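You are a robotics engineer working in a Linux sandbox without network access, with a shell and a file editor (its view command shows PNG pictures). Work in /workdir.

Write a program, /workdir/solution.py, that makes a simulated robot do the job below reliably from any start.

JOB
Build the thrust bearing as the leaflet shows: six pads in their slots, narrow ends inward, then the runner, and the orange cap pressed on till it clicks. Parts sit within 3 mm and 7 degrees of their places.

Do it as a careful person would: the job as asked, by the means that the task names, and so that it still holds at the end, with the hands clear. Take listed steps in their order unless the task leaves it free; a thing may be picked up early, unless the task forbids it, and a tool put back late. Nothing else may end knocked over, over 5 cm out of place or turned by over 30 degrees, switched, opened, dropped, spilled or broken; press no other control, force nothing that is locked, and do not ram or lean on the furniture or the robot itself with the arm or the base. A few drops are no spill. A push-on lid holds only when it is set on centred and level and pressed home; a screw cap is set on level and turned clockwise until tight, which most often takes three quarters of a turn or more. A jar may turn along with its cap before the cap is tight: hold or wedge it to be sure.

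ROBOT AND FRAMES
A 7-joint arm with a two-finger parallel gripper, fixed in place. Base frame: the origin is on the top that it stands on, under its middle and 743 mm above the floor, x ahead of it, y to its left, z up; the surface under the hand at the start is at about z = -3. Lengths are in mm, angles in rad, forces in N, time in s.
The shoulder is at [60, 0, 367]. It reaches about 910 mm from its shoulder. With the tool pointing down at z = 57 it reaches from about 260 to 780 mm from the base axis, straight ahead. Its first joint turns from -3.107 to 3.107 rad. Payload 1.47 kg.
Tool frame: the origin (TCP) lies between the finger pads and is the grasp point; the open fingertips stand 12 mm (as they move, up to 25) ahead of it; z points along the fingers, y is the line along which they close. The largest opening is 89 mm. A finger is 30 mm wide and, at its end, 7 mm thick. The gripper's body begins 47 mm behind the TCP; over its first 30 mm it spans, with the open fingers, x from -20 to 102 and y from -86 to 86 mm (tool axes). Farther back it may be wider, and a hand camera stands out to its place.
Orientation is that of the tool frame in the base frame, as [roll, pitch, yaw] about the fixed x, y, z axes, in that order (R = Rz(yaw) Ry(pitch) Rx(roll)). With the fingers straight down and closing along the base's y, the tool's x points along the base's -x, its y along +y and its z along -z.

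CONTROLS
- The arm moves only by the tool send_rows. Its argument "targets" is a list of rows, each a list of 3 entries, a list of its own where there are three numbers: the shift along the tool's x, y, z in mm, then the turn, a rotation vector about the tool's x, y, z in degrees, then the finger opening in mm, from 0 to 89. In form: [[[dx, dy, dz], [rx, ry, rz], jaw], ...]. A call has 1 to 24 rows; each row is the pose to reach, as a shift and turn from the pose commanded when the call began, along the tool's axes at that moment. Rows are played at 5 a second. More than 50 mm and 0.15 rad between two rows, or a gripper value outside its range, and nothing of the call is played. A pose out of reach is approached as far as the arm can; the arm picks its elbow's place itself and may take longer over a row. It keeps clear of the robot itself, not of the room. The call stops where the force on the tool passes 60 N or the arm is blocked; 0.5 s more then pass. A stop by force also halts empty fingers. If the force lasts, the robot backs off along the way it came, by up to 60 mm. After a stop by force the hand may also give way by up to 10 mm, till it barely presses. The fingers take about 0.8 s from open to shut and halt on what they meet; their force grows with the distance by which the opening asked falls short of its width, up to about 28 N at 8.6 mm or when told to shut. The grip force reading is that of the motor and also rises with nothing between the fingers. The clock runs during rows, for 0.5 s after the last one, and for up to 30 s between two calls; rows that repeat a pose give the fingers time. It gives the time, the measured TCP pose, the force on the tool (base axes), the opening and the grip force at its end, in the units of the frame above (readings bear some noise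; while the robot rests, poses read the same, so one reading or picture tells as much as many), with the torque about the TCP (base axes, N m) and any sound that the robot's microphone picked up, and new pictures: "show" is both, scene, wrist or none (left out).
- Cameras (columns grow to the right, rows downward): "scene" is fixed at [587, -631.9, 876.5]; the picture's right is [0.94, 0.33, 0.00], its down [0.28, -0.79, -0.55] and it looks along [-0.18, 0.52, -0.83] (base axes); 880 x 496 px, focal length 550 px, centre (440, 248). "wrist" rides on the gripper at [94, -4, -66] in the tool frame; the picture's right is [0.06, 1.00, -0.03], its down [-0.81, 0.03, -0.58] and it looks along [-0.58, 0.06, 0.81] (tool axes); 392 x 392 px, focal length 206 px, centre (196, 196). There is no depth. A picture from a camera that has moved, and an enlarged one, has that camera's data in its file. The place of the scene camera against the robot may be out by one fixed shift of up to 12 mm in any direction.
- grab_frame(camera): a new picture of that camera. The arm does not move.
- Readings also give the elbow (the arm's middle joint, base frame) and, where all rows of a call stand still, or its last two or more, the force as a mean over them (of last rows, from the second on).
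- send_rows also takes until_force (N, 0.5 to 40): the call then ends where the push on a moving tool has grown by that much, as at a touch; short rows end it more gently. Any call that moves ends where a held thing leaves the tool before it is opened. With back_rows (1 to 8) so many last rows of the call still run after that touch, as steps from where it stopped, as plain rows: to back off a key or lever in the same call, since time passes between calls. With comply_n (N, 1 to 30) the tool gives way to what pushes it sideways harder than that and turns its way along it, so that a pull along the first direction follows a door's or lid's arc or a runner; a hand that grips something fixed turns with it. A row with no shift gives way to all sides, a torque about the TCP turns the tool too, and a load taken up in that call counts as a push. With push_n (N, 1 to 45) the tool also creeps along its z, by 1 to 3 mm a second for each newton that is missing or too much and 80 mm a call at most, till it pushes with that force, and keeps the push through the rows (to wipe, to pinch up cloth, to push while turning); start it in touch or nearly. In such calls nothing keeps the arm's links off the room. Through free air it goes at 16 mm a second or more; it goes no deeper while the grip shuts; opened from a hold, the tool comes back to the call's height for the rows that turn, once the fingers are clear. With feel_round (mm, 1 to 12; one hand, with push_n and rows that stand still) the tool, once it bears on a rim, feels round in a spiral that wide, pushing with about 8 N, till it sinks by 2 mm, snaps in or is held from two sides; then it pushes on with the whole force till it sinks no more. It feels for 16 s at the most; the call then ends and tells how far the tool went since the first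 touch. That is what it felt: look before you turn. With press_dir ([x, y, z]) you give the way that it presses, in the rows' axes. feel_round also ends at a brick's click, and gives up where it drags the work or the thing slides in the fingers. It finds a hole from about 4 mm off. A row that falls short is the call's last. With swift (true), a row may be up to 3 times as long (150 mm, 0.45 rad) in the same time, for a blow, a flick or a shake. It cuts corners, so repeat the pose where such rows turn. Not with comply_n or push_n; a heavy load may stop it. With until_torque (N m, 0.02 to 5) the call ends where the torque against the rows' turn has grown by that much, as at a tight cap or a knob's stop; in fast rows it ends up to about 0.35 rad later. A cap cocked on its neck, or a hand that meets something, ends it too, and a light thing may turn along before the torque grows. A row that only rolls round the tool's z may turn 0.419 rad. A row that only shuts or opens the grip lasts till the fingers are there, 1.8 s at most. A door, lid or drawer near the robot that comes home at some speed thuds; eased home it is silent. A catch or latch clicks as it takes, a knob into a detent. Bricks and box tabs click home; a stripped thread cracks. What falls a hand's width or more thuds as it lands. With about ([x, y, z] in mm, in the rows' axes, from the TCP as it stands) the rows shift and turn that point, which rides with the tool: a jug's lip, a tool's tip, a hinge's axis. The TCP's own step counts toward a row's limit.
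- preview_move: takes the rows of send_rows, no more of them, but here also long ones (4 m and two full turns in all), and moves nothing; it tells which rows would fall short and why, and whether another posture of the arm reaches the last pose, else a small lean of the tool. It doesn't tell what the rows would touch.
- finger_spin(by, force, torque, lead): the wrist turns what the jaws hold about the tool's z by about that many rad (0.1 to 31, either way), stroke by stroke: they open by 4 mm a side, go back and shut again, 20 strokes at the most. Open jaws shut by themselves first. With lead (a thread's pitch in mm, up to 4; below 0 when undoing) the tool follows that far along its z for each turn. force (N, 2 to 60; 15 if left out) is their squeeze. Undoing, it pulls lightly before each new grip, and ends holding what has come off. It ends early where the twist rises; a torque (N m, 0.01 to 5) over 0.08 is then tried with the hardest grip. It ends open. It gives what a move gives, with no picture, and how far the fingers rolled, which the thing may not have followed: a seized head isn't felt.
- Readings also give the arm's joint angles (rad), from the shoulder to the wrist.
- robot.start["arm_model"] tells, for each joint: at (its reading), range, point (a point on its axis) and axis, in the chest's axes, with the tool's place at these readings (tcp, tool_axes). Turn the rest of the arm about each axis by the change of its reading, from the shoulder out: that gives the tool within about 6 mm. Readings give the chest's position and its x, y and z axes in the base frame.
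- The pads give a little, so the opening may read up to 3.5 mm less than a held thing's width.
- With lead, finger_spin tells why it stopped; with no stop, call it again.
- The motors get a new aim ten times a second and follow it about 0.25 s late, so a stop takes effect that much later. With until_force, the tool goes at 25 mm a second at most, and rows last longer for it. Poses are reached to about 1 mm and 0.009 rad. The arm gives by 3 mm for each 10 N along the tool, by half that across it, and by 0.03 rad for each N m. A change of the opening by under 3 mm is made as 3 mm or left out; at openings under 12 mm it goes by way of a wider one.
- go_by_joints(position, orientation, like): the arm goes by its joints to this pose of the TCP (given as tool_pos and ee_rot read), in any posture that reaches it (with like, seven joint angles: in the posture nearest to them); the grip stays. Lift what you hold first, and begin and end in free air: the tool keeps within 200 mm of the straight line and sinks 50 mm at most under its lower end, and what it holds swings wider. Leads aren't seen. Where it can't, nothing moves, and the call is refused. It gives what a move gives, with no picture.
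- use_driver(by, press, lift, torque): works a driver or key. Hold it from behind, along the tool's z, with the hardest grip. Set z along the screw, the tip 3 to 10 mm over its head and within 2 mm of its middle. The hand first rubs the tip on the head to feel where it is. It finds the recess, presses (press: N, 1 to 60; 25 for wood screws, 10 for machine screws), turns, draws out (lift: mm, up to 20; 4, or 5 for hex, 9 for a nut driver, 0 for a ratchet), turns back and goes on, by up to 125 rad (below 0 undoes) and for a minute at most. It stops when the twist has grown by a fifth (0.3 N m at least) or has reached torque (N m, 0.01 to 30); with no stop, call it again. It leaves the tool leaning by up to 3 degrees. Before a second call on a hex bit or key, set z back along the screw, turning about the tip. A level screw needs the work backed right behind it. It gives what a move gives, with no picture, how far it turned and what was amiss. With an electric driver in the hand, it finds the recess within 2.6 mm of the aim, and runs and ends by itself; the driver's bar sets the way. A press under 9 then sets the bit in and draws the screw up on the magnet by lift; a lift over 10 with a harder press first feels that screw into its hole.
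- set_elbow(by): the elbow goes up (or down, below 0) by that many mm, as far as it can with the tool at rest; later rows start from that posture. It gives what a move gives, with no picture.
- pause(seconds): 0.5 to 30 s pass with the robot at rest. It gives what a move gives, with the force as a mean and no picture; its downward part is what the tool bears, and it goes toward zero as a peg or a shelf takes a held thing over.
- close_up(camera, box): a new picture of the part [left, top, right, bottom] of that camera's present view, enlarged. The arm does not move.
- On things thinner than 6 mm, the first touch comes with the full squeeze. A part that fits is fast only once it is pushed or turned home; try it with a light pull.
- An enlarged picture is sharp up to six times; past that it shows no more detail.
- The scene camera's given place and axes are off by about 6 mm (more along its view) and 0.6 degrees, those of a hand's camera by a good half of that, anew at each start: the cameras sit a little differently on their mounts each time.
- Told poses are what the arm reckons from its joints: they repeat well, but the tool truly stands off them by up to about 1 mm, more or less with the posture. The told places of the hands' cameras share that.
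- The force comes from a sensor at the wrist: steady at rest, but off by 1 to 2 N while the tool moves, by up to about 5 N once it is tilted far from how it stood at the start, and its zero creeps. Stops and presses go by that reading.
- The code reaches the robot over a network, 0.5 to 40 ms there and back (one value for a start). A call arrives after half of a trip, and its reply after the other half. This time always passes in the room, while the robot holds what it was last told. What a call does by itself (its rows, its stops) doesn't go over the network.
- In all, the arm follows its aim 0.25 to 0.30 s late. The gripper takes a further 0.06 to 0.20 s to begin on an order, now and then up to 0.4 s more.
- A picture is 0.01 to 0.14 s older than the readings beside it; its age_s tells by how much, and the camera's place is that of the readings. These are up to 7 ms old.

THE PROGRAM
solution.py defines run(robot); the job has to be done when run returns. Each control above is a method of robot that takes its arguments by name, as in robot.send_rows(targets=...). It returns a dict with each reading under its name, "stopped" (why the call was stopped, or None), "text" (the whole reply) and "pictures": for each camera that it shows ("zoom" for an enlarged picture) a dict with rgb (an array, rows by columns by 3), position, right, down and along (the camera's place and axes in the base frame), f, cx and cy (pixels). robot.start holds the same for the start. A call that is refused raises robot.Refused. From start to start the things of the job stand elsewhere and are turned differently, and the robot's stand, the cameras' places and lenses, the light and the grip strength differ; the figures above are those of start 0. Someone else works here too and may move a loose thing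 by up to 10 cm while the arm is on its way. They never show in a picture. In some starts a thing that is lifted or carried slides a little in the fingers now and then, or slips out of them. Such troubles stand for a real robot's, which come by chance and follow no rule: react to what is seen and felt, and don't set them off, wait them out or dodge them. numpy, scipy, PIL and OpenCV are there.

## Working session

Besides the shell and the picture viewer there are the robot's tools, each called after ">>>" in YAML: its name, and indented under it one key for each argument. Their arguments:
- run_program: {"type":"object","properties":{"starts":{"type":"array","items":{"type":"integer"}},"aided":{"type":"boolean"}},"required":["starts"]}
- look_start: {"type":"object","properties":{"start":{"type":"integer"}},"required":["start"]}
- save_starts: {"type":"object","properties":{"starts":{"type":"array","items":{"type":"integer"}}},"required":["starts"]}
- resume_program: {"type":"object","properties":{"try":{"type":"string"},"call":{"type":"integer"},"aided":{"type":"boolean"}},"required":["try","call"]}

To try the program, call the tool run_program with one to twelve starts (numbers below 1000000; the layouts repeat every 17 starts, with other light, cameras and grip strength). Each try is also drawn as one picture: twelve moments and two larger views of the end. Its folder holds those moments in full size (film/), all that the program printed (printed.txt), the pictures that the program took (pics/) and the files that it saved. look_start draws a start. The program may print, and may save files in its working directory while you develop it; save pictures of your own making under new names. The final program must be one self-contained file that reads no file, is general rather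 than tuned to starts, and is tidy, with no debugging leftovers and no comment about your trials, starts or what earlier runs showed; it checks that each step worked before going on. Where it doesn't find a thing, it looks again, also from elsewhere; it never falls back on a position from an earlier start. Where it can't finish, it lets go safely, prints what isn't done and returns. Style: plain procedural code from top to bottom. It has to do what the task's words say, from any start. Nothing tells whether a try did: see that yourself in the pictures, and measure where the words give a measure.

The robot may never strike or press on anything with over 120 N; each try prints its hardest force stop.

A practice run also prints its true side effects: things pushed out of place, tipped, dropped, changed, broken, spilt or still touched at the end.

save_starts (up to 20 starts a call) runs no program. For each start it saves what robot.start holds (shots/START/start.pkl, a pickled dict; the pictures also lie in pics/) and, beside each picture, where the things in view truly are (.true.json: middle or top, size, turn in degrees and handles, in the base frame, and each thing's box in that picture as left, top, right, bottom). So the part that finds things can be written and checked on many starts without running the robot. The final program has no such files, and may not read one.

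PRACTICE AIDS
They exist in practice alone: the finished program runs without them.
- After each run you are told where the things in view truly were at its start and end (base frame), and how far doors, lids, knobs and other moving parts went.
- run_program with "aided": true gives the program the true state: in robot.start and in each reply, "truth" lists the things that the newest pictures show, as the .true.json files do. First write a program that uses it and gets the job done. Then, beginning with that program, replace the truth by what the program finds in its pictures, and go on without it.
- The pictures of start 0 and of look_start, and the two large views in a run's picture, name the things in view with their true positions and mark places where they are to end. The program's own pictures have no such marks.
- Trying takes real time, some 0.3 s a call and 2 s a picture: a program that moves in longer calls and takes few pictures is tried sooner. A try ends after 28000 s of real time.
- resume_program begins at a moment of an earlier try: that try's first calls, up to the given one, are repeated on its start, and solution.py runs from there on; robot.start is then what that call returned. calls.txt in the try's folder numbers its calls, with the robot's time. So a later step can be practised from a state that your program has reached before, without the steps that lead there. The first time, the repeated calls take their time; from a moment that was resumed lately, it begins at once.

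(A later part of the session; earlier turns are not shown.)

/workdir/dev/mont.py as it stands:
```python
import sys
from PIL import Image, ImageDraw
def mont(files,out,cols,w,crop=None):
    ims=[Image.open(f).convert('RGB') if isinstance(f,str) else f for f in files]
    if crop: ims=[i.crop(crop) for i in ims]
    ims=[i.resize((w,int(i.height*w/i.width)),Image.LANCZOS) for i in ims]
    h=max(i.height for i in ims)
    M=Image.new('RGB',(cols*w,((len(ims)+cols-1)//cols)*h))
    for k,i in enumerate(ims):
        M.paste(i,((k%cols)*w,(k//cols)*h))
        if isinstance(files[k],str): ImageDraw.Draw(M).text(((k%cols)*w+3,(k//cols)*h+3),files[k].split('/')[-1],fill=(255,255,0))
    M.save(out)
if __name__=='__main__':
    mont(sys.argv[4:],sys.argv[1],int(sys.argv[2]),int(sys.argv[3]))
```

```bash
cd /workdir/dev && cat src/60_survey.py src/70_plan.py
```

```text
# ---------------------------------------------------------------- finding things

def overview(w, swerve):
    """Whole pictures from above the row of boards; swerve turns the hand for other views."""
    along = np.cross(UP, w['front'])
    return [wide_view(w) for offset, pitch in ((-250, 15), (-150, -8), (0, 15), (150, -8), (250, 15))
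            if go_above(w, w['middle'] + offset * along, swerve, pitch * DEG)]


def within(points, half, centre=(0, 0)):
    return (np.abs(points[..., :2] - centre) < half).all(-1).astype(float)


def best_overlay(grid, layers, reach, yaws):
    """The pose at which patterns, given as functions of their own x and y, match plan images best."""
    steps, best = plan_grid([0, 0], reach, grid[1, 0, 0] - grid[0, 0, 0], 0), (-np.inf, None)
    for yaw in yaws:
        R = turn(UP * yaw)
        score = sum(cv2.filter2D(image, -1, pattern(steps @ R), borderType=cv2.BORDER_CONSTANT)
                    for image, pattern in layers)
        if score.max() > best[0]:
            best = (score.max(), frame(R, grid.reshape(-1, 3)[score.argmax()]))
    return best[1]


def sheet_pattern(points):
    half = LEAFLET_WIDTH / 2
    return 2 * within(points, (12, half), (12, 0)) - within(points, (24, half + 30))


def board_pattern(points):
    return 2 * within(points, BOARD_HALF) - within(points, np.add(BOARD_HALF, 12))


def groove_pattern(points):
    return sum(within(points, (RAIL_HALF[0], 3.5), rail) for rail in RAILS)


def beyond_mat(w, points):
    return (np.abs(apply(inv(w['mat']), points)[..., :2]) - w['mat half']).max(-1)


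def on_leaflet(w, points):
    return within(apply(inv(w['leaflet']), points), (304, LEAFLET_WIDTH / 2 + 15), (300, 0)) > 0


def map_bench(w, views):
    """Finds the mat, the leaflet, the boards with their rails, and what stands round the mat."""
    scale, grid = w['scale'], plan_grid(w['middle'], 520, 2, w['floor'])
    green = ndimage.binary_opening(tint_at(views, 'green', grid) > 0.6, iterations=2)
    labels = ndimage.label(green)[0]
    mat = labels == np.bincount(labels[green], minlength=2).argmax()
    centre, size, angle = cv2.minAreaRect(grid[mat][:, :2].astype(np.float32))
    w['mat'], w['mat half'] = frame(turn(UP * angle * DEG), [*centre, w['floor']]), np.array(size) / 2
    outside = beyond_mat(w, grid)

    paper = tint_at(views, 'paper', grid) * (norm(grid[..., :2], axis=2) > 200)
    yaws = bearing(-w['front']) + np.arange(-36, 37, 1.5) * DEG
    w['leaflet'] = best_overlay(grid, [(paper * ((grid - w['middle']) @ w['front'] < -30), sheet_pattern)], 250, yaws)
    w['front'] = -w['leaflet'][:3, 0]

    wood = tint_at(views, 'wood', grid + BOARD_HEIGHT * UP) * (outside < -3)
    grooves = tint_at(views, 'groove', grid + 18 * scale * UP) * ndimage.minimum_filter(wood, 5)
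    layers = [(wood, lambda p: board_pattern(p / scale)), (30 * grooves, lambda p: groove_pattern(p / scale))]
    w['board'] = best_overlay(grid, layers, 160, np.arange(0, 180, 1.5) * DEG)
    block = lattice(np.linspace(-1, 1, 11) * RAIL_HALF[0], np.linspace(-1, 1, 7) * RAIL_HALF[1], [15, RAIL_TOP])
    rails = np.vstack([block + [*rail, 0] for rail in RAILS]) * scale
    boards = ndimage.binary_opening(wood > 0.5, iterations=2)
    boards |= within(apply(inv(w['board']), grid) / scale, BOARD_HALF) > 0
    tops = grid[::2, ::2][boards[::2, ::2]] + BOARD_HEIGHT * UP
    w['boards'] = np.vstack([tops, apply(w['board'], rails)])

    strange = (tint_at(views, 'wood', grid) < 0.25) & (outside > 10) & (outside < 200)
    strange = ndimage.binary_opening(strange & ~on_leaflet(w, grid), iterations=5)
    cells = grid[::7, ::7][strange[::7, ::7]]
    w['clutter'] = np.vstack([cells + z * UP for z in (15, 45, 75)])
    w['room'] = room_balls(w)


def likely_spots(w, views, kind, count):
    """Places whose colour tells of such a part, apart from the things already known."""
    grid = plan_grid(w['middle'], 520, 2, w['floor'] + (15 if kind == 'cap' else 23) * w['scale'])
    image = tint_at(views, 'orange' if kind == 'cap' else 'grey', grid)
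    image *= np.interp(beyond_mat(w, grid), [10, 30, 150], [1, 0.6, 0]) * ~on_leaflet(w, grid)
    image *= 1 - within(grid, (135, 190), (0, 45))
    known = [(w['carrier'][:3, 3], FOOT_RADIUS)]
    known += [(middle_of(w, part), RUNNER_RADIUS + 5 if part['kind'] == 'runner' else 19) for part in w['loose']]
    for place, radius in known:
        image *= norm((grid - place)[..., :2], axis=2) > radius * w['scale']
    radius = dict(pad=13, cap=17, runner=50)[kind]
    score = ring_mean(image, 0, radius, 2) - 0.7 * ring_mean(image, radius + 16, radius + 30, 2)
    spots = []
    while len(spots) < count and score.max() > (0.01 if kind == 'cap' else 0.15):
        spots.append(grid.reshape(-1, 3)[score.argmax()])
        score *= norm(grid - spots[-1], axis=2) > 1.8 * radius
    return spots


def middle_of(w, part):
    return apply(part['pose'], w['shapes'][part['kind']]['middle'])


def examine(w, spots, radius, count=3):
    """For each spot, enlarged pictures from well different directions."""
    views = [[] for _ in spots]

    def novelty(k, tool):
        """How far a view of spot k from this tool pose would be from those at hand."""
        view = view_from(w, tool)
        ray = view['camera'][:3, 3] - spots[k]
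        rim = spots[k] + lattice([-0.5, 0.5], [-0.5, 0.5], [0]) * radius
        if norm(ray) > 330 or ray[2] < 0.55 * norm(ray) or not in_sight(view, rim).all():
            return 0
        return min([angle_between(ray, old['camera'][:3, 3] - spots[k]) for old in views[k]] + [1])

    for k, spot in enumerate(spots):
        tools = [station(w, spot, bearing(w['front']) + a * DEG) for a in range(0, 360, 20)]
        tools = [tool for tool in tools if can_stand(w, tool)] if len(views[k]) < count else []
        while len(views[k]) < count and tools:
            tools.sort(key=lambda tool: min(novelty(k, tool), 0.6) - 0.02 * apart(tool, w['tool'])[1])
            tool = tools.pop()
            if novelty(k, tool) > 0.15 and travel(w, tool):
                for j in range(len(spots)):
                    if j == k or (len(views[j]) < count and novelty(j, tool) > 0.45):
                        views[j].append(close_view(w, spots[j], radius))
    return views


def spun(rests, step):
    return [turn(UP * yaw * DEG) @ R for R in rests for yaw in range(0, 360, step)]


def sight_radius(w, kind):
    return w['shapes'][kind]['radius'] + 16


def in_seat(w, seat, pose):
    place = w['carrier'] @ seat['pose']
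    distance, angle = apart(pose, place)
    return distance < 2.2 and (angle if seat['kind'] == 'pad' else angle_between(pose[:3, 2], UP)) < 5.5 * DEG


def mark(w, seat, done):
    seat['done'] = done
    model(w, 'carrier')


def identify(w, kind, spot, views, heights=(0, 3.5, 7, 10.5, 14, 19)):
    """Takes note of a part of that kind, as loose or seated, if the views show one at the spot."""
    shape = w['shapes'][kind]
    taken = [middle_of(w, part) for part in w['loose'] if part['kind'] == kind]
    seats = [seat for seat in w['seats'] if seat['kind'] == kind]
    taken += [apply(w['carrier'] @ seat['pose'], shape['middle']) for seat in seats if seat['done']]
    pose, share = locate(views, shape, spun(rests_of(kind, shape), 10), spot, w['floor'] + np.array(heights), taken)
    part = dict(kind=kind, pose=pose, views=views)
    if share > 0.56 and all(norm(middle_of(w, part) - place) > 12 for place in taken):
        for seat in seats:
            if in_seat(w, seat, pose):
                return mark(w, seat, True)
        w['loose'].append(part)


def missing(w, kind):
    """How many parts of a kind are neither seated nor known to lie somewhere."""
    open_seats = [seat for seat in w['seats'] if seat['kind'] == kind and not seat['done']]
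    return len(open_seats) - sum(part['kind'] == kind for part in w['loose'])


def search(w, kind, spots):
    spots = sorted(spots, key=lambda spot: norm(spot - w['tool'][:3, 3]))
    for spot, views in zip(spots, examine(w, spots, sight_radius(w, kind))):
        if missing(w, kind):
            identify(w, kind, spot, views)


def search_carrier(w, kind):
    """Looks for a missing part on the carrier and against it, where its colour doesn't stand out."""
    centre = w['carrier'][:3, 3]
    views = examine(w, [centre + 10 * UP], 85)[0]
    spots = plan_grid(centre, 78, 26, centre[2]).reshape(-1, 3)
    for spot in sorted(spots, key=lambda spot: norm(spot - centre))[:37]:
        if missing(w, kind):
            identify(w, kind, spot, views, np.arange(0, 90 if kind == 'cap' else 56, 4))


def survey(w, kind, swerve):
    """Maps the bench and looks closely wherever a missing part, above all one of that kind, may lie."""
    views = overview(w, swerve)
    if views:
        w['overviews'] = w['overviews'][-7:] + views
        map_bench(w, w['overviews'])
        for wanted, spare in itertools.product(('runner', 'cap', 'pad'), (0, 3)):
            if missing(w, wanted):
                search(w, wanted, likely_spots(w, views, wanted, missing(w, wanted) + spare))
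    if find_carrier(w) and missing(w, kind):
        search_carrier(w, kind)


def forget(w, part):
    w['loose'] = [other for other in w['loose'] if other is not part]


def look_again(w, part):
    """Finds a part anew near its last place; if it is not there, it counts as missing."""
    forget(w, part)
    search(w, part['kind'], [middle_of(w, part)])


def model(w, kind):
    """Makes a kind's shape; the carrier's takes in what is seated on it."""
    solids = solids_of(kind, w['scale'])
    for seat in w['seats'] if kind == 'carrier' else []:
        if seat['done']:
            solids += [apply(seat['pose'], solid) for solid in solids_of(seat['kind'], w['scale'])]
    shape = shape_of(solids, 2 if kind in ('pad', 'cap') else 3)
    w['shapes'][kind] = dict(shape, skin=skin_of(shape, 4))


def find_carrier(w):
    """Measures the carrier at its last place, or else wherever it now stands. Gives the views."""
    for attempt in range(3):
        if attempt == 0 or spot_carrier(w):
            shape, R, face = w['shapes']['carrier'], w['carrier'][:3, :3], w['carrier'][2, 3]
            spot = apply(w['carrier'], shape['middle'])
            views = examine(w, [spot - 12 * UP], 78)[0]
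            level = face + shape['corners'][:, 2].min()
            pose, share = locate(views, shape, spun([R], 4), spot, [level], span=24, tries=6)
            if share > 0.45 and abs(pose[2, 3] - face) < 3 and pose[2, 2] > 0.995:
                upright = frame(turn(UP * bearing(pose[:3, 0])), [*pose[:2, 3], face])
                w['carrier'] = fit(views, shape, upright, hold=ON_BENCH)
                return views
    return []


# ---------------------------------------------------------------- choosing grips

def pinches_of(kind):
    """The ways to pinch a part: closing direction, the patch halfway between the fingers, width, cost."""
    steps = np.linspace(-1, 1, 9)
    if kind != 'pad':
        low, high, radius = dict(cap=(0, CAP_HEIGHT - 1.5, CAP_RADIUS),
                                 runner=(RUNNER_DISC, RUNNER_HEIGHT, HUB_RADIUS))[kind]
        axis = lattice([0], [0], np.linspace(low, high, 9))
        return [(heading(yaw * DEG), axis, 2 * radius, 0) for yaw in range(0, 180, 15)]
    inner, corner, outer = [np.array([x, y, PAD_HEIGHT / 2]) for x, y in PAD_OUTLINE]
    edge = lattice([0], [0], steps * (PAD_HEIGHT / 2 - 0.5))
    end = lattice([(inner[0] + outer[0]) / 2], steps * outer[1], edge[:, 2] + PAD_HEIGHT / 2)
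    normal = np.cross(UP, unit(corner - inner))
    across = 2 * corner[1] * normal[1]
    slant = edge + corner * [1, -1, 1] + normal * across / 2
    tab = lattice(5 * steps, [0], [(PAD_HEIGHT - TAB_DEPTH) / 2])
    return [(heading(np.pi / 2), edge + corner * [1, 0, 1], 2 * corner[1], 0),
            (heading(0), end, outer[0] - inner[0], 0),
            (normal, slant, across, 0.5), (normal * [1, -1, 1], slant * [1, -1, 1], across, 0.5),
            (UP, tab, PAD_HEIGHT + TAB_DEPTH, 1.5)]


def grips_of(kind, scale):
    """Tool poses in a part's frame, with the width held and a cost for a poor purchase."""
    tools, widths, costs = [], [], []
    for closing, patch, width, cost in pinches_of(kind):
        patch, width = patch * scale, width * scale
        middle = patch.mean(0)
        approach = -UP if abs(closing[2]) < 0.5 else heading(0)
        asides = [0, 4.5, -4.5, 8, -8] + [10.5, -10.5, 13, -13, 16, -16] * (kind != 'runner')
        tips = lattice(asides, [0], np.array([7, 4.5, 2.5, 0, -3]) * scale)
        for angle, y in itertools.product([0] if kind == 'runner' else range(0, 360, 5), (closing, -closing)):
            z = turn(closing * angle * DEG) @ approach
            R = np.column_stack([np.cross(y, z), y, z])
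            from_tip = (patch - middle) @ R - tips[:, None]
            covered = ramp(np.minimum(15 - np.abs(from_tip[..., 0]), -from_tip[..., 2]), 1, 3.5).mean(1)
            covered = covered if len(patch) == len(steps) else np.sqrt(covered)
            for tip, share in zip(tips[covered > 0.38], covered[covered > 0.38]):
                tools.append(frame(R, middle + R @ (tip - tip_reach(width) * UP)))
                widths.append(width)
                costs.append(cost + 4 * (1 - share) ** 2 + (tip[0] / 14) ** 2)
    return dict(tool=np.array(tools), width=np.array(widths), cost=np.array(costs))


def lean_cost(w, pose, tools, widths):
    """The cost of the slant of these grips on a part; infinite where the hand would meet the bench."""
    heights = pose[2] @ tools
    costs = (np.arccos(np.clip(-heights[:, 2], -1, 1)) / (40 * DEG)) ** 2
    for width in np.unique(widths):
        same = np.flatnonzero((widths == width) & (costs < 3))
        corners = box_corners(hand_boxes(width, width + RELEASE_SPREAD))
        lowest = (heights[same, :3] @ corners.T).min(1) + heights[same, 3]
        costs[same[lowest < w['floor'] + LEAST_GAP]] = np.inf
    return np.where(costs < 3, costs, np.inf)


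def backed(tool, distance=32):
    return tool @ frame(p=[0, 0, -distance])


def things_near(w, place, but):
    """Points on the boards, the carrier and the other parts that a hand at a place could meet."""
    foot = [FOOT_RADIUS * heading(a) - 14 * UP for a in np.arange(0, 6.28, 0.06)]
    carrier = np.vstack([w['shapes']['carrier']['skin'], np.array(foot) * w['scale']])
    points = np.vstack([w['boards'], apply(w['carrier'], carrier)] + [
        apply(part['pose'], w['shapes'][part['kind']]['skin']) for part in w['loose'] if part is not but])
    distance = norm(points - place, axis=1)
    return np.vstack([balls_at(points[distance < 55], 0),
                      balls_at(points[(distance >= 55) & (distance < 190)][::7], 4)])


def stance_cost(w, tool, width, spread, things, limit=np.inf):
    """How tight a tool pose is for gripping or letting go; infinite if it can't be had within the limit."""
    boxes, cost = hand_boxes(width, width + spread), 0
    for back in (0, 14, 32):
        gap = hand_gap(w, boxes, backed(tool, back), things) if cost < limit else 0
        if gap < LEAST_GAP:
            return np.inf
        cost = max(cost, max(0, 3.5 - gap) ** 2 / 2)
    way = [tool, backed(tool), raised(w, backed(tool))]
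    room = min(box_gap(boxes, T, w['room']) for T in way + [shifted(tool, 14 * UP)])
    cost += 2 * max(0, 1 - room / 20) ** 2
    if room < 2 or cost >= limit:
        return np.inf
    for T in way:
        joints = posture(w, T)
        if joints is None or arm_gap(w, joints, w['room']) < 0:
            return np.inf
    return cost


def best_move(w, part, goals, limit):
    """The cheapest grip, if any is under the limit, that takes a part to one of the goal poses."""
    tools, widths, costs = w['grips'][part['kind']].values()
    costs = costs + lean_cost(w, part['pose'], tools, widths)
    leans = {}
    for goal in goals:
        if goal[2].round(3).tobytes() not in leans:
            leans[goal[2].round(3).tobytes()] = lean_cost(w, goal, tools, widths)
    bounds = costs + [leans[goal[2].round(3).tobytes()] for goal in goals]
    here = things_near(w, middle_of(w, part), part)
    there = [things_near(w, goal[:3, 3], part) for goal in goals]
    best = None
    for k in np.argsort(bounds.min(0)):
        if bounds[:, k].min() >= limit:
            break
        tool = part['pose'] @ tools[k]
        taking = stance_cost(w, tool, widths[k], GRIP_SPREAD, here, limit - bounds[:, k].min())
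        if np.isinf(taking):
            continue
        taking += 2 * sum(far < 12 and off < 0.4 for far, off in (apart(tool, bad) for bad in w['failed']))
        for j in np.argsort([apart(tool, goal @ tools[k])[1] for goal in goals]):
            cost = bounds[j, k] + taking
            if cost < limit:
                cost += stance_cost(w, goals[j] @ tools[k], widths[k], RELEASE_SPREAD, there[j], limit - cost)
            if cost < limit:
                limit = 0.85 * cost - 0.1
                best = dict(part=part, grip=tools[k], width=widths[k], goal=goals[j], cost=cost)
    return best


def free_spot(w, part):
    """The place on the mat with the most room round it, within easy reach."""
    places = plan_grid(w['middle'], 360, 30, w['floor']).reshape(-1, 3)
    things = [w['boards'][::20], w['room'][::5, :3]]
    things += [[middle_of(w, other)] for other in w['loose'] if other is not part]
    room = norm((places[:, None] - np.vstack(things))[..., :2], axis=2).min(1)
    room = np.minimum(room, norm(places - w['carrier'][:3, 3], axis=1) - 70)
    reach = norm((places - w['shoulder'])[:, :2], axis=1)
    score = np.minimum(room, 150) - np.abs(reach - 490) / 3 - 5 * (beyond_mat(w, places) + 80).clip(0)
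    return places[score.argmax()]


def layovers(w, part):
    """Sets of poses on the free mat in which to take a part anew, each with the cost still to come."""
    shape, spot = w['shapes'][part['kind']], free_spot(w, part)
    rests = rests_of(part['kind'], shape)
    on_edge = [R for R in rests if abs(R[2, 2]) < 0.02 and (R[2, 0] > 0 or part['kind'] == 'cap')]
    tipping = [R @ turn(UP * angle * DEG) for R in on_edge for angle in (-25, 25)]
    sets = [(3, [np.eye(3)]), (14, on_edge), (22, tipping), (30, [R for R in rests if R[2, 2] < -0.99])]
    return [(cost, [frame(R, spot - (shape['corners'] @ R[2]).min() * UP) for R in spun(rotations, 30)])
            for cost, rotations in sets if rotations]


def leads_on(w, part, pose, to_come):
    """Whether a part laid in that pose could be taken on to a more useful one."""
    later = dict(w, loose=[other for other in w['loose'] if other is not part])
    better = [poses for cost, poses in layovers(w, part) if cost < to_come]
    return not better or any(best_move(later, dict(part, pose=pose), poses, 8) for poses in better)


def plan(w, seats):
    """The best move of a loose part into one of the seats, or else to a layover."""
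    kind = seats[0]['kind']
    parts = [part for part in w['loose'] if part['kind'] == kind]
    parts.sort(key=lambda part: -part['pose'][2, 2])
    turns = [np.eye(3)] if kind == 'pad' else spun([np.eye(3)], 30)
    goals = [w['carrier'] @ seat['pose'] @ frame(R) for seat in seats for R in turns]
    options = [(0, goals, part) for part in parts]
    options += [(*layover, part) for part in parts for layover in layovers(w, part)]
    best, limit = None, np.inf
    for to_come, poses, part in sorted(options, key=lambda option: option[0]):
        move = to_come < limit and best_move(w, part, poses, limit - to_come)
        while move and not leads_on(w, part, move['goal'], to_come):
            poses = [pose for pose in poses if pose is not move['goal']]
            move = poses and best_move(w, part, poses, limit - to_come)
        if move:
            best, limit = dict(move, seat=None), to_come + 0.85 * move['cost'] - 0.1
            if poses is goals:
                best['goal'] = inv(w['carrier']) @ move['goal']
                best['seat'] = min(seats, key=lambda seat: apart(seat['pose'], best['goal'])[0])
    return best
```

```bash
cd /workdir/dev && cat src/80_handle.py src/90_run.py; cat dbg.py build.py
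```

```text
# ---------------------------------------------------------------- handling

def rise(w, back=0):
    """Draws the hand back along the fingers, then lifts it to travelling height."""
    if back:
        glide(w, backed(w['tool'], back), 6)
    glide(w, raised(w, w['tool']), 12)


def still_held(w):
    return -4 < w['reading']['gripper_width'] - w['held']['width'] < 1.5


def refit(w, part):
    """Measures a part again from where the hand is. False if it is no longer there."""
    shape = w['shapes'][part['kind']]
    view = close_view(w, middle_of(w, part), shape['radius'] + 8)
    pose = fit(part['views'] + [view], shape, part['pose'])
    if support([view], shape, pose)[0] < 0.45:
        return False
    part.update(pose=pose, views=part['views'][-3:] + [view])
    return True


def reach_for(w, part, grip):
    """Brings the open fingers round a part, measuring it again on the way. True if they got there."""
    if not travel(w, raised(w, backed(part['pose'] @ grip))) or not refit(w, part):
        return False
    if not glide(w, backed(part['pose'] @ grip), 5, until_force=5) or not refit(w, part):
        return False
    return all(glide(w, backed(part['pose'] @ grip, back), 4, until_force=5) for back in (20, 0))


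def pick(w, part, grip, width):
    """Takes a part up. True if it came away in the fingers."""
    set_jaw(w, width + GRIP_SPREAD)
    if reach_for(w, part, grip):
        set_jaw(w, width - SQUEEZE)
        start = w['tool']
        w['held'] = dict(kind=part['kind'], grip=inv(start) @ part['pose'], width=width)
        if still_held(w) and glide(w, shifted(start, 14 * UP), 4, until_force=8):
            forget(w, part)
            rise(w, 18)
            return True
        if still_held(w):
            glide(w, start, 4, until_force=15)
        w['held'] = None
        set_jaw(w, width + GRIP_SPREAD)
    w['failed'].append(part['pose'] @ grip)
    rise(w, 25)
    return False


def measure_held(w):
    """Finds how the part sits in the fingers, in case it slid. False if it is not seen there."""
    shape, expected = w['shapes'][w['held']['kind']], w['tool'] @ w['held']['grip']
    if not still_held(w):
        return False
    view = close_view(w, apply(expected, shape['middle']), shape['radius'] + 8)
    view['screens'] = view['screens'][:1]
    tip = w['tool'] @ frame(p=[0, 0, tip_reach(w['held']['width']) - 5])
    slides = sorted(itertools.product((0, 4, -4), (0, 4, -4, 8), (0, 10, -10, 20, -20)), key=norm)
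    best = (0, None)
    for aside, ahead, angle in slides:
        guess = tip @ frame(turn([0, angle * DEG, 0]), [aside, 0, ahead]) @ inv(tip) @ expected
        pose = fit([view], shape, guess, hold=np.eye(6) * 0.5)
        share = support([view], shape, pose)[0]
        if share > best[0] + 0.06:
            best = (share, pose)
        if best[0] > 0.7:
            break
    if best[0] > 0.45:
        w['held']['grip'] = inv(w['tool']) @ best[1]
    return best[0] > 0.45


def refit_carrier(w, views):
    """Measures the carrier again from where the hand is. False if it is no longer there."""
    shape = w['shapes']['carrier']
    views.append(close_view(w, w['carrier'][:3, 3], 64 * w['scale']))
    pose = fit(views, shape, w['carrier'], hold=ON_BENCH)
    share, length = support(views[-1:], shape, pose)
    if share > 0.45 and length > 80:
        w['carrier'] = pose
    return share > 0.45 or length <= 80


def tool_for(w, move):
    """The tool pose that brings the held part to the move's goal."""
    goal = w['carrier'] @ move['goal'] if move['seat'] else move['goal']
    return goal @ inv(w['held']['grip'])


def lower(w, move, force):
    """Brings the held part over its goal and down till it bears. Gives the height left, or None."""
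    kind, views = w['held']['kind'], []
    lead = LEADS[kind] * w['scale'] + 5 if move['seat'] else 8
    if not travel(w, raised(w, tool_for(w, move))):
        return None
    for stride in (5, 2):
        if not measure_held(w) or (move['seat'] and not refit_carrier(w, views)):
            return None
        tool = tool_for(w, move)
        boxes = hand_boxes(w['held']['width'], w['held']['width'] + 3)
        if hand_gap(w, boxes, tool, things_near(w, apply(tool, 20 * UP), None)) < -0.5:
            return None
        if not glide(w, shifted(tool, lead * UP), stride, until_force=5):
            return None
    glide(w, shifted(tool, -(1.5 + 0.3 * force) * UP), 2.5, until_force=force)
    return w['tool'][2, 3] - tool[2, 3] if w['reading']['stopped'] and still_held(w) else None


def let_go(w):
    """Opens a little and leaves. Gives the part as it should now lie."""
    held, w['held'] = w['held'], None
    part = dict(kind=held['kind'], pose=w['tool'] @ held['grip'], views=[])
    set_jaw(w, held['width'] + RELEASE_SPREAD)
    rise(w, 22)
    return part


def ways_down(w, move):
    """The planned way to set the held part on the free mat, then any others that the hand can go."""
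    if not move['seat']:
        yield move
    for _, poses in layovers(w, w['held']):
        things = things_near(w, poses[0][:3, 3], None)
        tools = [pose @ inv(w['held']['grip']) for pose in poses]
        costs = [stance_cost(w, tool, w['held']['width'], 2, things) + 0.1 * apart(w['tool'], tool)[1]
                 for tool in tools]
        yield from (dict(seat=None, goal=poses[k]) for k in np.argsort(costs)[:2] if np.isfinite(costs[k]))


def lay_down(w, move):
    """Sets the held part on the free mat; in the last resort just as it hangs, by touch."""
    for way in ways_down(w, move):
        if not still_held(w) or lower(w, way, 4) is not None:
            break
        rise(w)
    else:
        offset = free_spot(w, None) - (w['tool'] @ w['held']['grip'])[:3, 3]
        travel(w, raised(w, shifted(w['tool'], offset)))
        glide(w, shifted(w['tool'], (w['floor'] - w['tool'][2, 3]) * UP), 5, until_force=4)
    if still_held(w):
        w['loose'].append(let_go(w))
        look_again(w, w['loose'][-1])


def insert(w, move):
    """Lowers the held part into its seat and lets go. True if it went in."""
    for attempt in range(4):
        left = lower(w, move, 10)
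        if left is not None and -2.5 < left < (9.5 * w['scale'] if move['seat']['kind'] == 'cap' else 2):
            let_go(w)
            return True
        rise(w)
        if not still_held(w) or (left is None and attempt > 1) or not find_carrier(w):
            break
    return False


def press_cap(w, seat):
    """Presses on the cap's middle with shut fingers."""
    set_jaw(w, 0)
    R = pointing_down(bearing(w['tool'][:3, 0]))
    height = seat['pose'][2, 3] + CAP_HEIGHT * w['scale'] + tip_reach(0)
    if not travel(w, frame(R, w['carrier'][:3, 3] + (height + 25) * UP)) or not refit_carrier(w, []):
        return False
    glide(w, frame(R, w['carrier'][:3, 3] + (height - 3) * UP), 3, until_force=6)
    heard = w['reading']['text']
    heard += note(w, w['robot'].send_rows(targets=[[[0, 0, 0], [0, 0, 0], 0]] * 15, push_n=45))['text']
    glide(w, shifted(w['tool'], 45 * UP), 5)
    return 'click' in heard


def sits_well(w, seat, views):
    shape = w['shapes'][seat['kind']]
    pose = fit(views, shape, w['carrier'] @ seat['pose'], hold=np.eye(6) * 0.5)
    return support(views, shape, pose)[0] > 0.45 and in_seat(w, seat, pose)


def check_seat(w, seat):
    """Looks whether a part just put in sits right; if that is in doubt, finds out how it lies."""
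    views = []
    if refit_carrier(w, views) and sits_well(w, seat, views):
        mark(w, seat, True)
    elif find_carrier(w):
        search(w, seat['kind'], [apply(w['carrier'] @ seat['pose'], w['shapes'][seat['kind']]['middle'])])


# ---------------------------------------------------------------- the job

def get_ready(w):
    pictures = w['robot'].start['pictures']
    for angle in (0, -60, -60, -60, 0):
        if first_look(w, pictures):
            break
        glide(w, w['tool'] @ frame(turn(UP * angle * DEG * np.sign(w['arm']['at'][6]))), show='both')
        pictures = w['reading']['pictures']
    else:
        return False
    w['room'] = room_balls(w)
    if not lower_elbow(w) or not any(spot_carrier(w) and calibrate(w) for _ in range(4)):
        return False
    scale = w['scale']
    for k in (0, 2, 4, 1, 3, 5):
        pose = frame(turn(UP * k * np.pi / 3)) @ frame(p=[SLOT_RADIUS * scale, 0, 0])
        w['seats'].append(dict(kind='pad', step=k % 2, pose=pose, done=False))
    w['seats'].append(dict(kind='runner', step=2, pose=frame(p=PAD_HEIGHT * scale * UP), done=False))
    w['seats'].append(dict(kind='cap', step=3, pose=frame(p=SHOULDER_HEIGHT * scale * UP), done=False))
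    for kind in ('pad', 'runner', 'cap', 'carrier'):
        model(w, kind)
    w['grips'] = {kind: grips_of(kind, scale) for kind in ('pad', 'runner', 'cap')}
    return True


def next_seats(w):
    """The open seats of the leaflet's first unfinished step."""
    todo = [seat for seat in w['seats'] if not seat['done']]
    return [seat for seat in todo if seat['step'] == todo[0]['step']]


def inspect(w, kind):
    """Checks from several sides that the seated parts of a kind all still sit right."""
    views = find_carrier(w)
    for seat in w['seats']:
        if seat['kind'] == kind and not (views and sits_well(w, seat, views)):
            mark(w, seat, False)
            check_seat(w, seat)


def make_move(w, move):
    if not pick(w, move['part'], move['grip'], move['width']):
        look_again(w, move['part'])
    elif move['seat'] and insert(w, move):
        if move['seat']['kind'] == 'cap':
            press_cap(w, move['seat'])
        check_seat(w, move['seat'])
    else:
        lay_down(w, move)
    w['held'] = None


def build(w):
    swerves, setbacks, lost = itertools.cycle((0, 35, -35, 70, -70)), 0, 0
    for _ in range(45):
        below = dict(runner='pad', cap='runner').get(next_seats(w)[0]['kind']) if next_seats(w) else 'cap'
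        if below:
            inspect(w, below)
        if not next_seats(w) or setbacks > 4:
            return
        kind = next_seats(w)[0]['kind']
        if missing(w, kind) > lost:
            set_jaw(w, 89)
            survey(w, kind, next(swerves) * DEG)
            lost = missing(w, kind)
        move = next_seats(w) and plan(w, next_seats(w))
        if move:
            make_move(w, move)
        elif next_seats(w):
            w['loose'], lost, setbacks = [], 0, setbacks + 1


def run(robot):
    w = new_world(robot)
    if not get_ready(w):
        print('Nothing is done: the carrier could not be found and measured.')
        return
    build(w)
    travel(w, w['rest'])
    todo = [seat['kind'] for seat in w['seats'] if not seat['done']]
    print('Not in place: ' + ', '.join(todo) + '.' if todo else 'The bearing is built.')
import pickle, time, traceback
from PIL import Image, ImageDraw
np.set_printoptions(suppress=True, precision=1, floatmode='fixed', linewidth=200)
_LOG=open('log.txt','w'); _S={'w':None,'n':0,'sup':None,'depth':0,'notes':[]}
def L(*a):
    print(f"[{_S['n']} {_S['w']['reading']['clock'] if _S['w'] else 0:.0f}s]"+' '*_S['depth'],*a,file=_LOG,flush=True)
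def slim(v):
    if isinstance(v, dict): return {k: slim(x) for k, x in v.items() if k not in ('robot','tints','level','open','grain','pictures','maps','grips','shapes')}
    if isinstance(v, list): return [slim(x) for x in v]
    return v
class Spy:
    def __init__(s, robot): s.r=robot; s.start=robot.start; s.Refused=robot.Refused
    def __getattr__(s, name):
        def call(**kw):
            _S['n']+=1
            try: rep=getattr(s.r,name)(**kw)
            except s.r.Refused as e:
                L('REFUSED',name,np.round(kw.get('position',0)),str(e)[:70]); _S['notes'].append('refused'); raise
            if rep.get('stopped') and 'as was asked' not in rep['stopped']: L('STOP',name,rep['stopped'][:90],rep.get('tool_pos')); _S['notes'].append('STOP:'+rep['stopped'][:25])
            for line in rep['text'].split('\n'):
                if any(k in line for k in ('sound','click','thud','out of reach','fall short')): L('TEXT',line[:160])
            if 'push_n' in kw: L('PUSH',rep['tool_pos'],rep['ft_force'],list(rep),repr(rep['text']))
            return rep
        return call
def ps(T): return f"{T[:3,3]} yaw{bearing(T[:3,0])/DEG:.0f} tilt{np.arccos(np.clip(T[2,2],-1,1))/DEG:.0f}"
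def dd(A,B):
    return f"d{B[:3,3]-A[:3,3]} r{turn_vector(B[:3,:3]@A[:3,:3].T)/DEG}"
def overlay(tag,views,shape,T):
    ims=[]
    for v in views:
        im=Image.fromarray(v['rgb']); d=ImageDraw.Draw(im); P=apply(T,shape['points'][shown_edges(shape,apply(inv(T),v['camera'][:3,3]))])
        for u,x in project(v,P[in_sight(v,P)])[0]: d.point([u+.5,x+.5],fill=(255,0,0)); d.point([u+1.5,x+.5],fill=(255,0,0))
        ims.append(np.array(im))
    if ims: Image.fromarray(np.hstack(ims)).save(f"o{_S['n']:03d}_{tag}.jpg",quality=88)
def hook(name,after,before=None):
    f=globals()[name]
    def g(*a,**k):
        b=before(*a,**k) if before else None; t=time.process_time(); r=f(*a,**k); _S['dt']=time.process_time()-t
        after(r,b,*a,**k); return r
    globals()[name]=g
def bad(tag,r=False):
    if not r: _S['notes'].append(tag)
def dump(tag,**k): pickle.dump(slim(dict(k,w=_S['w'])),open(f"d{_S['n']:03d}_{tag}.pkl",'wb'))
hook('new_world',lambda r,b,*a:_S.update(w=r))
hook('support',lambda r,b,views,shape,T:_S.update(sup=r,sv=(views,shape,T),nsup=_S.get('nsup',0)+1))
hook('calibrate',lambda r,b,w:(L('calibrate',r,w['correction'][:3,3],ps(w['carrier']),round(w['scale'],3)),bad('cal',r)))
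hook('spot_carrier',lambda r,b,w:(L('spot_carrier',r,w['carrier'][:2,3]),bad('spot',r)))
hook('find_carrier',lambda r,b,w:(L('find_carrier',len(r),ps(w['carrier'])),bad('findcar',r)))
hook('map_bench',lambda r,b,w,v:(L('map',len(v),2*w['mat half'],'leaf mid',apply(w['leaflet'],np.array([96,0,0]))[:2],round(bearing(w['leaflet'][:3,0])/DEG-90),'board',ps(w['board']),len(w['clutter'])),dump('map')))
hook('locate',lambda r,b,views,shape,rot,spot,*a,**k:(L(' locate',spot,len(views),'->',ps(r[0]@frame(p=shape['middle'])),round(r[1],2),f"{_S['dt']:.1f}s"),overlay(f'loc{spot[0]:.0f}',views,shape,r[0])))
hook('survey',lambda r,b,w,k,s:(L('survey missing',[missing(w,k) for k in('pad','runner','cap')]),bad('survey')))
hook('plan',lambda r,b,w,seats:(L('PLAN',r and (r['part']['kind']+' '+ps(r['part']['pose'])+f" w{r['width']/w['scale']:.0f} cost{r['cost']:.1f} lean{np.arccos(-(r['part']['pose']@r['grip'])[2,2])/DEG:.0f}/{np.arccos(-(r['goal']@r['grip'])[2,2].clip(-1,1))/DEG:.0f} camx{r['grip'][0,0]:.1f} -> "+('SEAT' if r['seat'] else ps(r['goal']))),f"{_S['dt']:.1f}s"),bad('noplan',r),r and bad('lay',r['seat']),(not r or not r['seat']) and dump('plan')))
hook('refit',lambda r,b,w,p:(L(' refit',r,round(_S['sup'][0],2),dd(b,p['pose'])),bad('refit',r),r or overlay('refit',*_S['sv'])),lambda w,p:p['pose'])
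hook('pick',lambda r,b,w,p,g,wd:(L(' pick',r,f"jaw {w['reading']['gripper_width']-wd:.1f} F{w['reading']['gripper_force']}"),bad('pick',r)))
hook('measure_held',lambda r,b,w:(L(' held',r,round(_S['sup'][0],2),_S['nsup']-b[1],dd(b[0],w['held']['grip']),f"jaw {w['reading']['gripper_width']-w['held']['width']:.1f}"),bad('held',r),overlay('held',_S['sv'][0],_S['sv'][1],w['tool']@w['held']['grip'])),lambda w:(w['held']['grip'],_S['nsup']))
hook('refit_carrier',lambda r,b,w,v:(L(' carrier',r,round(_S['sup'][0],2),round(_S['sup'][1]),dd(b,w['carrier'])),bad('car',r),overlay('car',*_S['sv'])),lambda w,v:w['carrier'])
hook('lower',lambda r,b,w,m,f:(L(' lower',r if r is None else round(r,1),dd(tool_for(w,m),w['tool']),w['reading']['ft_force'],bool(w['reading']['stopped'])),bad('lower',r is not None and (r<2 or w['held']['kind']=='cap'))))
hook('travel',lambda r,b,w,t:r or (L(' travel FAILED',ps(t),ps(w['tool'])),bad('travel')))
hook('press_cap',lambda r,b,w,s:(L(' press',r),bad('noclick',r)))
hook('sits_well',lambda r,b,w,s,v:(L(' seat',r,s['kind'],dd(w['carrier']@s['pose'],_S['sv'][2]),round(_S['sup'][0],2)),bad('seat',r),r or overlay('seat',*_S['sv'])))
_run=run
def run(robot):
    try: _run(Spy(robot))
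    except Exception: L(traceback.format_exc()); print(traceback.format_exc()[-600:]); dump('crash')
    w=_S['w']; print('done',sum(s['done'] for s in w['seats']),' '.join(_S['notes'])[:300])
import glob,sys
src=''.join(open(f).read() for f in sorted(glob.glob('/workdir/dev/src/*.py')))
open('/workdir/dev/sol.py','w').write(src.rstrip()+'\n')
open('/workdir/solution.py','w').write((src+''.join('\n\n'+open(f'/workdir/dev/{n}.py').read() for n in sys.argv[1:])).rstrip()+'\n')
```

```bash
cd /workdir/dev && python3 - <<'E'
p='src/70_plan.py'; s=open(p).read()
s=s.replace("covered = covered if len(patch) == len(steps) else np.sqrt(covered)","covered = np.sqrt(covered) if flat else covered")
s=s.replace("        middle = patch.mean(0)\n","        middle = patch.mean(0)\n        flat = np.linalg.matrix_rank(patch - middle, 0.01) == 2\n")
open(p,'w').write(s)
E
export OMP_NUM_THREADS=1 OPENBLAS_NUM_THREADS=1; python3 build.py dbg; python3 -m pyflakes sol.py 2>&1 | head; cat t4.py data.py; time python3 t4.py
```

```text
python3.13: No module named pyflakes
from data import *
from sol import *
import time
from multiprocessing import Pool
w=world('runs/014_start8/d268_plan.pkl')
sh=w['shapes']['pad']; rests=rests_of('pad',sh); G=w['grips']['pad']; print({k:len(g['cost']) for k,g in w['grips'].items()})
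w['loose']=[]; spot=free_spot(w,None); seats=[s for s in w['seats'] if s['kind']=='pad' and not s['done']][:1]
def job(a):
    kind,R0=a; o=[]; sh=w['shapes'][kind]
    for yaw in range(0,360,60):
        R=turn(UP*yaw*DEG)@R0; part=dict(kind=kind,pose=frame(R,spot-(sh['corners']@R[2]).min()*UP)); w['loose']=[part]
        t=time.process_time(); m=plan(w,seats if kind=='pad' else w['seats'][-1:]); t=time.process_time()-t
        o.append(f"{'S' if m['seat'] else round(np.degrees(np.arccos(m['goal'][2,2])))}/w{m['width']:.0f}/c{m['cost']:.1f}/{t:.0f}s" if m else f'none/{t:.0f}s')
    return f"{kind} {R0[2]} "+' '.join(o)
for r in Pool(2).map(job,[('pad',R) for R in rests if R[2,1]>-0.01]+[('cap',R) for R in rests_of('cap',None)[::2]],1): print(r)
import sys; sys.path.insert(0,'/workdir/dev')
import pickle,glob,numpy as np
from PIL import Image, ImageDraw
from mont import mont
RUNS={int(p.split('start')[1].split('/')[0]):p for p in sorted(glob.glob('/workdir/runs/01[123]_start*/log.pkl'))}
def load(s): return pickle.load(open(RUNS[s],'rb'))
def label(a,t):
    i=Image.fromarray(np.ascontiguousarray(a).astype(np.uint8)).convert('RGB'); ImageDraw.Draw(i).text((3,3),str(t),fill=(255,255,0),font_size=max(12,i.width//20)); return i
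def world(p):
    import sol
    w=pickle.load(open(glob.glob(p)[-1],'rb'))['w']; w['shapes']={}
    for k in ('pad','runner','cap','carrier'): sol.model(w,k)
    w['grips']={k:sol.grips_of(k,w['scale']) for k in ('pad','runner','cap')}
    return w
def ps(T): return f"{T[:3,3].round(1)} yaw{np.degrees(np.arctan2(T[1,0],T[0,0])):.0f} tilt{np.degrees(np.arccos(np.clip(T[2,2],-1,1))):.0f}"
np.set_printoptions(suppress=True,precision=2,linewidth=200)Traceback (most recent call last):
  File "/workdir/dev/t4.py", line 5, in <module>
    w=world('runs/014_start8/d268_plan.pkl')
  File "/workdir/dev/data.py", line 11, in world
    w=pickle.load(open(glob.glob(p)[-1],'rb'))['w']; w['shapes']={}
                       ~~~~~~~~~~~~^^^^
IndexError: list index out of range

real	0m0.340s
user	0m0.313s
sys	0m0.020s
```

View /workdir/start0/pics/000_scene.png

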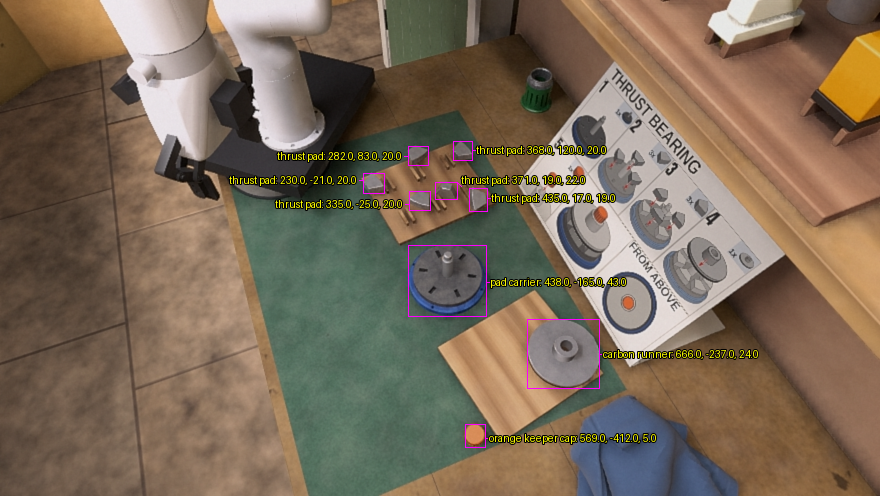

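```bash
cd /workdir && cat > dev/lint.py <<'E'
import symtable,builtins,sys,ast
p=sys.argv[1] if len(sys.argv)>1 else '/workdir/solution.py'
src=open(p).read(); top=symtable.symtable(src,p,'exec')
defined={s.get_name() for s in top.get_symbols() if s.is_assigned() or s.is_imported() or s.is_namespace()}|set(dir(builtins))
used=set()
def walk(t):
    for s in t.get_symbols():
        if s.is_referenced() and (s.is_global() or t is top):
            used.add(s.get_name())
            if s.get_name() not in defined: print('UNDEFINED',s.get_name(),'in',t.get_name())
    for c in t.get_children(): walk(c)
walk(top)
print('unused:',sorted(defined-used-set(dir(builtins))-{'run'}))
tree=ast.parse(src); sigs={}
for f in tree.body:
    if isinstance(f,ast.FunctionDef):
        sigs[f.name]=f.args
        loads={n.id for n in ast.walk(f) if isinstance(n,ast.Name) and isinstance(n.ctx,ast.Load)}
        stores={n.id for n in ast.walk(f) if isinstance(n,ast.Name) and isinstance(n.ctx,ast.Store)}|{a.arg for a in f.args.args}
        if stores-loads-{'_'}: print('unused local',f.name,stores-loads-{'_'})
for n in ast.walk(tree):
    if isinstance(n,ast.Call) and isinstance(n.func,ast.Name) and n.func.id in sigs and not any(isinstance(a,ast.Starred) for a in n.args):
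        a=sigs[n.func.id]; k=len(n.args)+sum(x.arg in [y.arg for y in a.args] for x in n.keywords)
        if not a.vararg and not len(a.args)-len(a.defaults)<=k<=len(a.args): print('ARGS',n.func.id,n.lineno)
print('long lines:',[i+1 for i,l in enumerate(open('/workdir/dev/sol.py')) if len(l)>111])
E
export OMP_NUM_THREADS=1 OPENBLAS_NUM_THREADS=1; python3 dev/lint.py dev/sol.py; ls runs | tail; time python3 dev/t4.py
```

```text
unused: []
unused local locate {'score'}
long lines: [874, 940, 947, 968, 1035]
013_start23
013_start25
013_start47
013_start54
013_start55
014_start10
014_start8
015_start11
015_start2
015_start8
{'pad': 20088, 'runner': 480, 'cap': 40512}
pad [0.25 0.57 0.78] 0/w28/c1.0/5s 0/w28/c1.0/4s 0/w28/c1.0/5s 0/w28/c1.0/5s 0/w28/c1.0/5s 0/w28/c1.0/4s
pad [0.   0.42 0.91] 0/w28/c0.2/10s 0/w28/c0.2/7s 0/w28/c0.2/9s 0/w28/c0.2/10s 0/w28/c0.2/6s 0/w28/c0.2/8s
pad [0.4  0.92 0.  ] 90/w28/c1.3/1s 0/w28/c7.2/0s 0/w28/c7.2/0s 0/w28/c8.0/0s 0/w28/c8.0/0s 90/w28/c1.3/1s
pad [1. 0. 0.] 90/w42/c0.0/2s 90/w42/c0.0/1s 0/w42/c3.4/1s 0/w42/c3.2/1s 0/w42/c2.8/2s 0/w42/c2.8/1s
pad [0.7  0.   0.71] S/w42/c2.8/2s 0/w42/c0.7/5s S/w42/c1.7/1s S/w42/c2.1/1s S/w42/c2.1/1s S/w42/c2.1/2s
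pad [0. 0. 1.] S/w42/c1.0/3s S/w42/c1.0/2s S/w42/c1.0/3s S/w42/c1.0/2s S/w42/c1.0/2s S/w42/c1.0/3s
pad [-0.71  0.    0.7 ] 0/w42/c2.1/1s 0/w42/c2.5/1s 0/w42/c2.5/1s 0/w42/c2.5/1s 0/w42/c2.5/1s 0/w42/c2.1/1s
pad [-1.  0.  0.] 90/w23/c4.8/0s 90/w23/c4.8/0s 90/w23/c4.6/0s 90/w23/c5.1/1s 90/w23/c4.8/1s 90/w23/c4.9/0s
pad [-0.  0. -1.] 90/w28/c4.9/1s 90/w28/c4.9/1s 90/w28/c4.4/2s 90/w28/c5.0/1s 90/w42/c4.6/1s 90/w28/c4.4/2s
cap [0. 0. 1.] S/w28/c0.8/0s S/w28/c0.8/0s S/w28/c0.8/0s S/w28/c0.8/0s S/w28/c0.8/0s S/w28/c0.8/0s
cap [-1.  0.  0.] S/w28/c3.0/0s S/w28/c3.0/0s S/w28/c3.5/0s S/w28/c3.3/0s S/w28/c3.6/0s S/w28/c3.5/0s
cap [-0.  0. -1.] 180/w28/c0.5/3s 90/w28/c7.1/0s 180/w28/c0.5/3s 180/w28/c0.5/4s 180/w28/c0.5/7s 180/w28/c0.5/6s
real	1m30.165s
user	2m36.065s
sys	0m0.867s
```

>>> run_program:
  starts: [8,2,11,0]

```text
start 8: the program ran to its end; ended at 743 s after 474 calls; force stops 0; side effects: none; picture: runs/016_start8/film.png
truly, at the start (base frame, mm): pad carrier middle [417.0, -188.0, 37.0], turned 125.0 degrees; thrust pad middle [613.0, -352.0, 5.0], turned -11.0 degrees; thrust pad middle [520.0, -430.0, 16.0], turned -51.0 degrees; thrust pad middle [340.0, 85.0, 5.0], turned 151.0 degrees; thrust pad middle [516.0, -322.0, 16.0], turned 129.0 degrees; thrust pad middle [466.0, -364.0, 16.0], turned 129.0 degrees; thrust pad middle [421.0, -327.0, 8.0], turned 44.0 degrees; carbon runner middle [268.0, -90.0, 21.0], turned 33.0 degrees; orange keeper cap middle [325.0, -7.0, 12.0], turned 77.0 degrees; runner board middle [277.0, -70.0, -1.0], turned 132.0 degrees; thrust bearing leaflet middle [636.0, -94.0, 126.0], turned -51.0 degrees; valve strainer middle [440.0, 224.0, 34.0], turned -14.0 degrees
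truly, at the end (base frame, mm): pad carrier middle [417.0, -188.0, 37.0], turned 124.0 degrees; thrust pad middle [435.0, -150.0, 24.0], turned 65.0 degrees; thrust pad middle [459.0, -184.0, 24.0], turned 4.0 degrees; thrust pad middle [376.0, -190.0, 24.0], turned -176.0 degrees; thrust pad middle [399.0, -225.0, 24.0], turned -116.0 degrees; thrust pad middle [394.0, -154.0, 24.0], turned 125.0 degrees; thrust pad middle [441.0, -222.0, 24.0], turned -55.0 degrees; carbon runner middle [268.0, -90.0, 21.0], turned 33.0 degrees; orange keeper cap middle [325.0, -7.0, 12.0], turned 77.0 degrees; pad board middle [493.0, -397.0, 3.0], turned 129.0 degrees; runner board middle [277.0, -70.0, -1.0], turned 132.0 degrees
Not in place: runner, cap.
done 6 survey lay lower findcar car lower lay noplan survey noplan survey noplan survey noplan survey noplan

start 2: the program ran to its end; ended at 2113 s after 1421 calls; force stops 0; side effects: none; picture: runs/016_start2/film.png
truly, at the start (base frame, mm): pad carrier middle [452.0, 227.0, 35.0], turned 0.0 degrees; thrust pad middle [159.0, 143.0, 5.0], turned -52.0 degrees; thrust pad middle [269.0, 228.0, 12.0], turned -73.0 degrees; thrust pad middle [260.0, 137.0, 13.0], turned -130.0 degrees; thrust pad middle [203.0, 289.0, 13.0], turned 4.0 degrees; thrust pad middle [316.0, 228.0, 14.0], turned -3.0 degrees; thrust pad middle [334.0, 357.0, 2.0], turned 153.0 degrees; carbon runner middle [653.0, 238.0, 17.0], turned 85.0 degrees; orange keeper cap middle [750.0, 245.0, 4.0], turned 111.0 degrees; thrust bearing leaflet middle [415.0, 528.0, 123.0], turned -1.0 degrees; pad board middle [274.0, 230.0, 1.0], turned -3.0 degrees; valve strainer middle [142.0, 569.0, 30.0], turned -37.0 degrees
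truly, at the end (base frame, mm): pad carrier middle [452.0, 227.0, 35.0], turned 0.0 degrees; thrust pad middle [472.0, 263.0, 22.0], turned 61.0 degrees; thrust pad middle [472.0, 192.0, 22.0], turned -60.0 degrees; thrust pad middle [431.0, 191.0, 22.0], turned -123.0 degrees; thrust pad middle [431.0, 263.0, 22.0], turned 120.0 degrees; thrust pad middle [493.0, 227.0, 22.0], turned 0.0 degrees; thrust pad middle [410.0, 227.0, 22.0], turned 179.0 degrees; carbon runner middle [452.0, 227.0, 50.0], turned 76.0 degrees; orange keeper cap middle [750.0, 245.0, 4.0], turned 111.0 degrees; runner board middle [648.0, 202.0, -4.0], turned -7.0 degrees; pad board middle [274.0, 230.0, 1.0], turned -3.0 degrees
Not in place: pad, pad, pad, pad, pad, pad, runner, cap.
done 0 survey STOP:stopped in row 15: the he lower survey lower findcar car lower findcar car lower findcar car lower findcar car lower findcar STOP:stopped in row 4: the hel held lower survey lower survey lower lower travel lower lower lower findcar car lower lay refit pick lay lay car findcar findcar car

start 11: the program ran to its end; ended at 1537 s after 1005 calls; force stops 0; side effects: none; picture: runs/016_start11/film.png
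truly, at the start (base frame, mm): pad carrier middle [435.0, -57.0, 39.0], turned -25.0 degrees; thrust pad middle [226.0, -27.0, 9.0], turned -77.0 degrees; thrust pad middle [273.0, 44.0, 18.0], turned -171.0 degrees; thrust pad middle [330.0, 84.0, 18.0], turned -159.0 degrees; thrust pad middle [351.0, 169.0, 8.0], turned -33.0 degrees; thrust pad middle [334.0, 39.0, 19.0], turned 138.0 degrees; thrust pad middle [448.0, 72.0, 9.0], turned -115.0 degrees; carbon runner middle [648.0, -127.0, 24.0], turned -117.0 degrees; orange keeper cap middle [630.0, -273.0, 5.0], turned 35.0 degrees; runner board middle [584.0, -158.0, 3.0], turned -40.0 degrees; pad board middle [304.0, 65.0, 7.0], turned -42.0 degrees
truly, at the end (base frame, mm): pad carrier middle [435.0, -57.0, 39.0], turned -25.0 degrees; thrust pad middle [471.0, -73.0, 27.0], turned -25.0 degrees; thrust pad middle [404.0, -79.0, 27.0], turned -145.0 degrees; thrust pad middle [439.0, -95.0, 27.0], turned -85.0 degrees; carbon runner middle [436.0, -57.0, 53.0], turned -121.0 degrees; orange keeper cap middle [630.0, -273.0, 5.0], turned 35.0 degrees; runner board middle [584.0, -158.0, 3.0], turned -40.0 degrees; pad board middle [304.0, 65.0, 7.0], turned -42.0 degrees
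Not in place: pad, pad, pad, pad, pad, pad, runner, cap.
done 0 survey lay lay lay car findcar findcar car findcar car findcar car findcar seat findcar seat findcar seat findcar survey noplan survey noplan survey noplan survey noplan survey noplan

start 0: the program ran to its end; ended at 810 s after 467 calls; force stops 0; side effects: none; picture: runs/016_start0/film.png
truly, at the start (base frame, mm): pad carrier middle [438.0, -165.0, 43.0], turned -48.0 degrees; thrust pad middle [230.0, -21.0, 20.0], turned 58.0 degrees; thrust pad middle [282.0, 83.0, 20.0], turned -27.0 degrees; thrust pad middle [368.0, 120.0, 20.0], turned 53.0 degrees; thrust pad middle [335.0, -25.0, 20.0], turned -95.0 degrees; thrust pad middle [435.0, 17.0, 19.0], turned -142.0 degrees; thrust pad middle [371.0, 19.0, 22.0], turned -88.0 degrees; carbon runner middle [666.0, -237.0, 24.0], turned -110.0 degrees; orange keeper cap middle [569.0, -412.0, 5.0], turned 135.0 degrees
truly, at the end (base frame, mm): pad carrier middle [438.0, -165.0, 43.0], turned -48.0 degrees; thrust pad middle [410.0, -133.0, 29.0], turned 132.0 degrees; thrust pad middle [425.0, -207.0, 29.0], turned -108.0 degrees; thrust pad middle [481.0, -157.0, 29.0], turned 11.0 degrees; thrust pad middle [288.0, 15.0, 19.0], turned -98.0 degrees; thrust pad middle [396.0, -174.0, 29.0], turned -168.0 degrees; thrust pad middle [467.0, -198.0, 29.0], turned -48.0 degrees; carbon runner middle [666.0, -237.0, 24.0], turned -110.0 degrees; orange keeper cap middle [569.0, -412.0, 5.0], turned 135.0 degrees; runner board middle [602.0, -271.0, 2.0], turned -38.0 degrees
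Not in place: pad, runner, cap.
done 5 survey refit pick survey lay lay lay lower noplan survey noplan survey noplan survey noplan survey noplan
```

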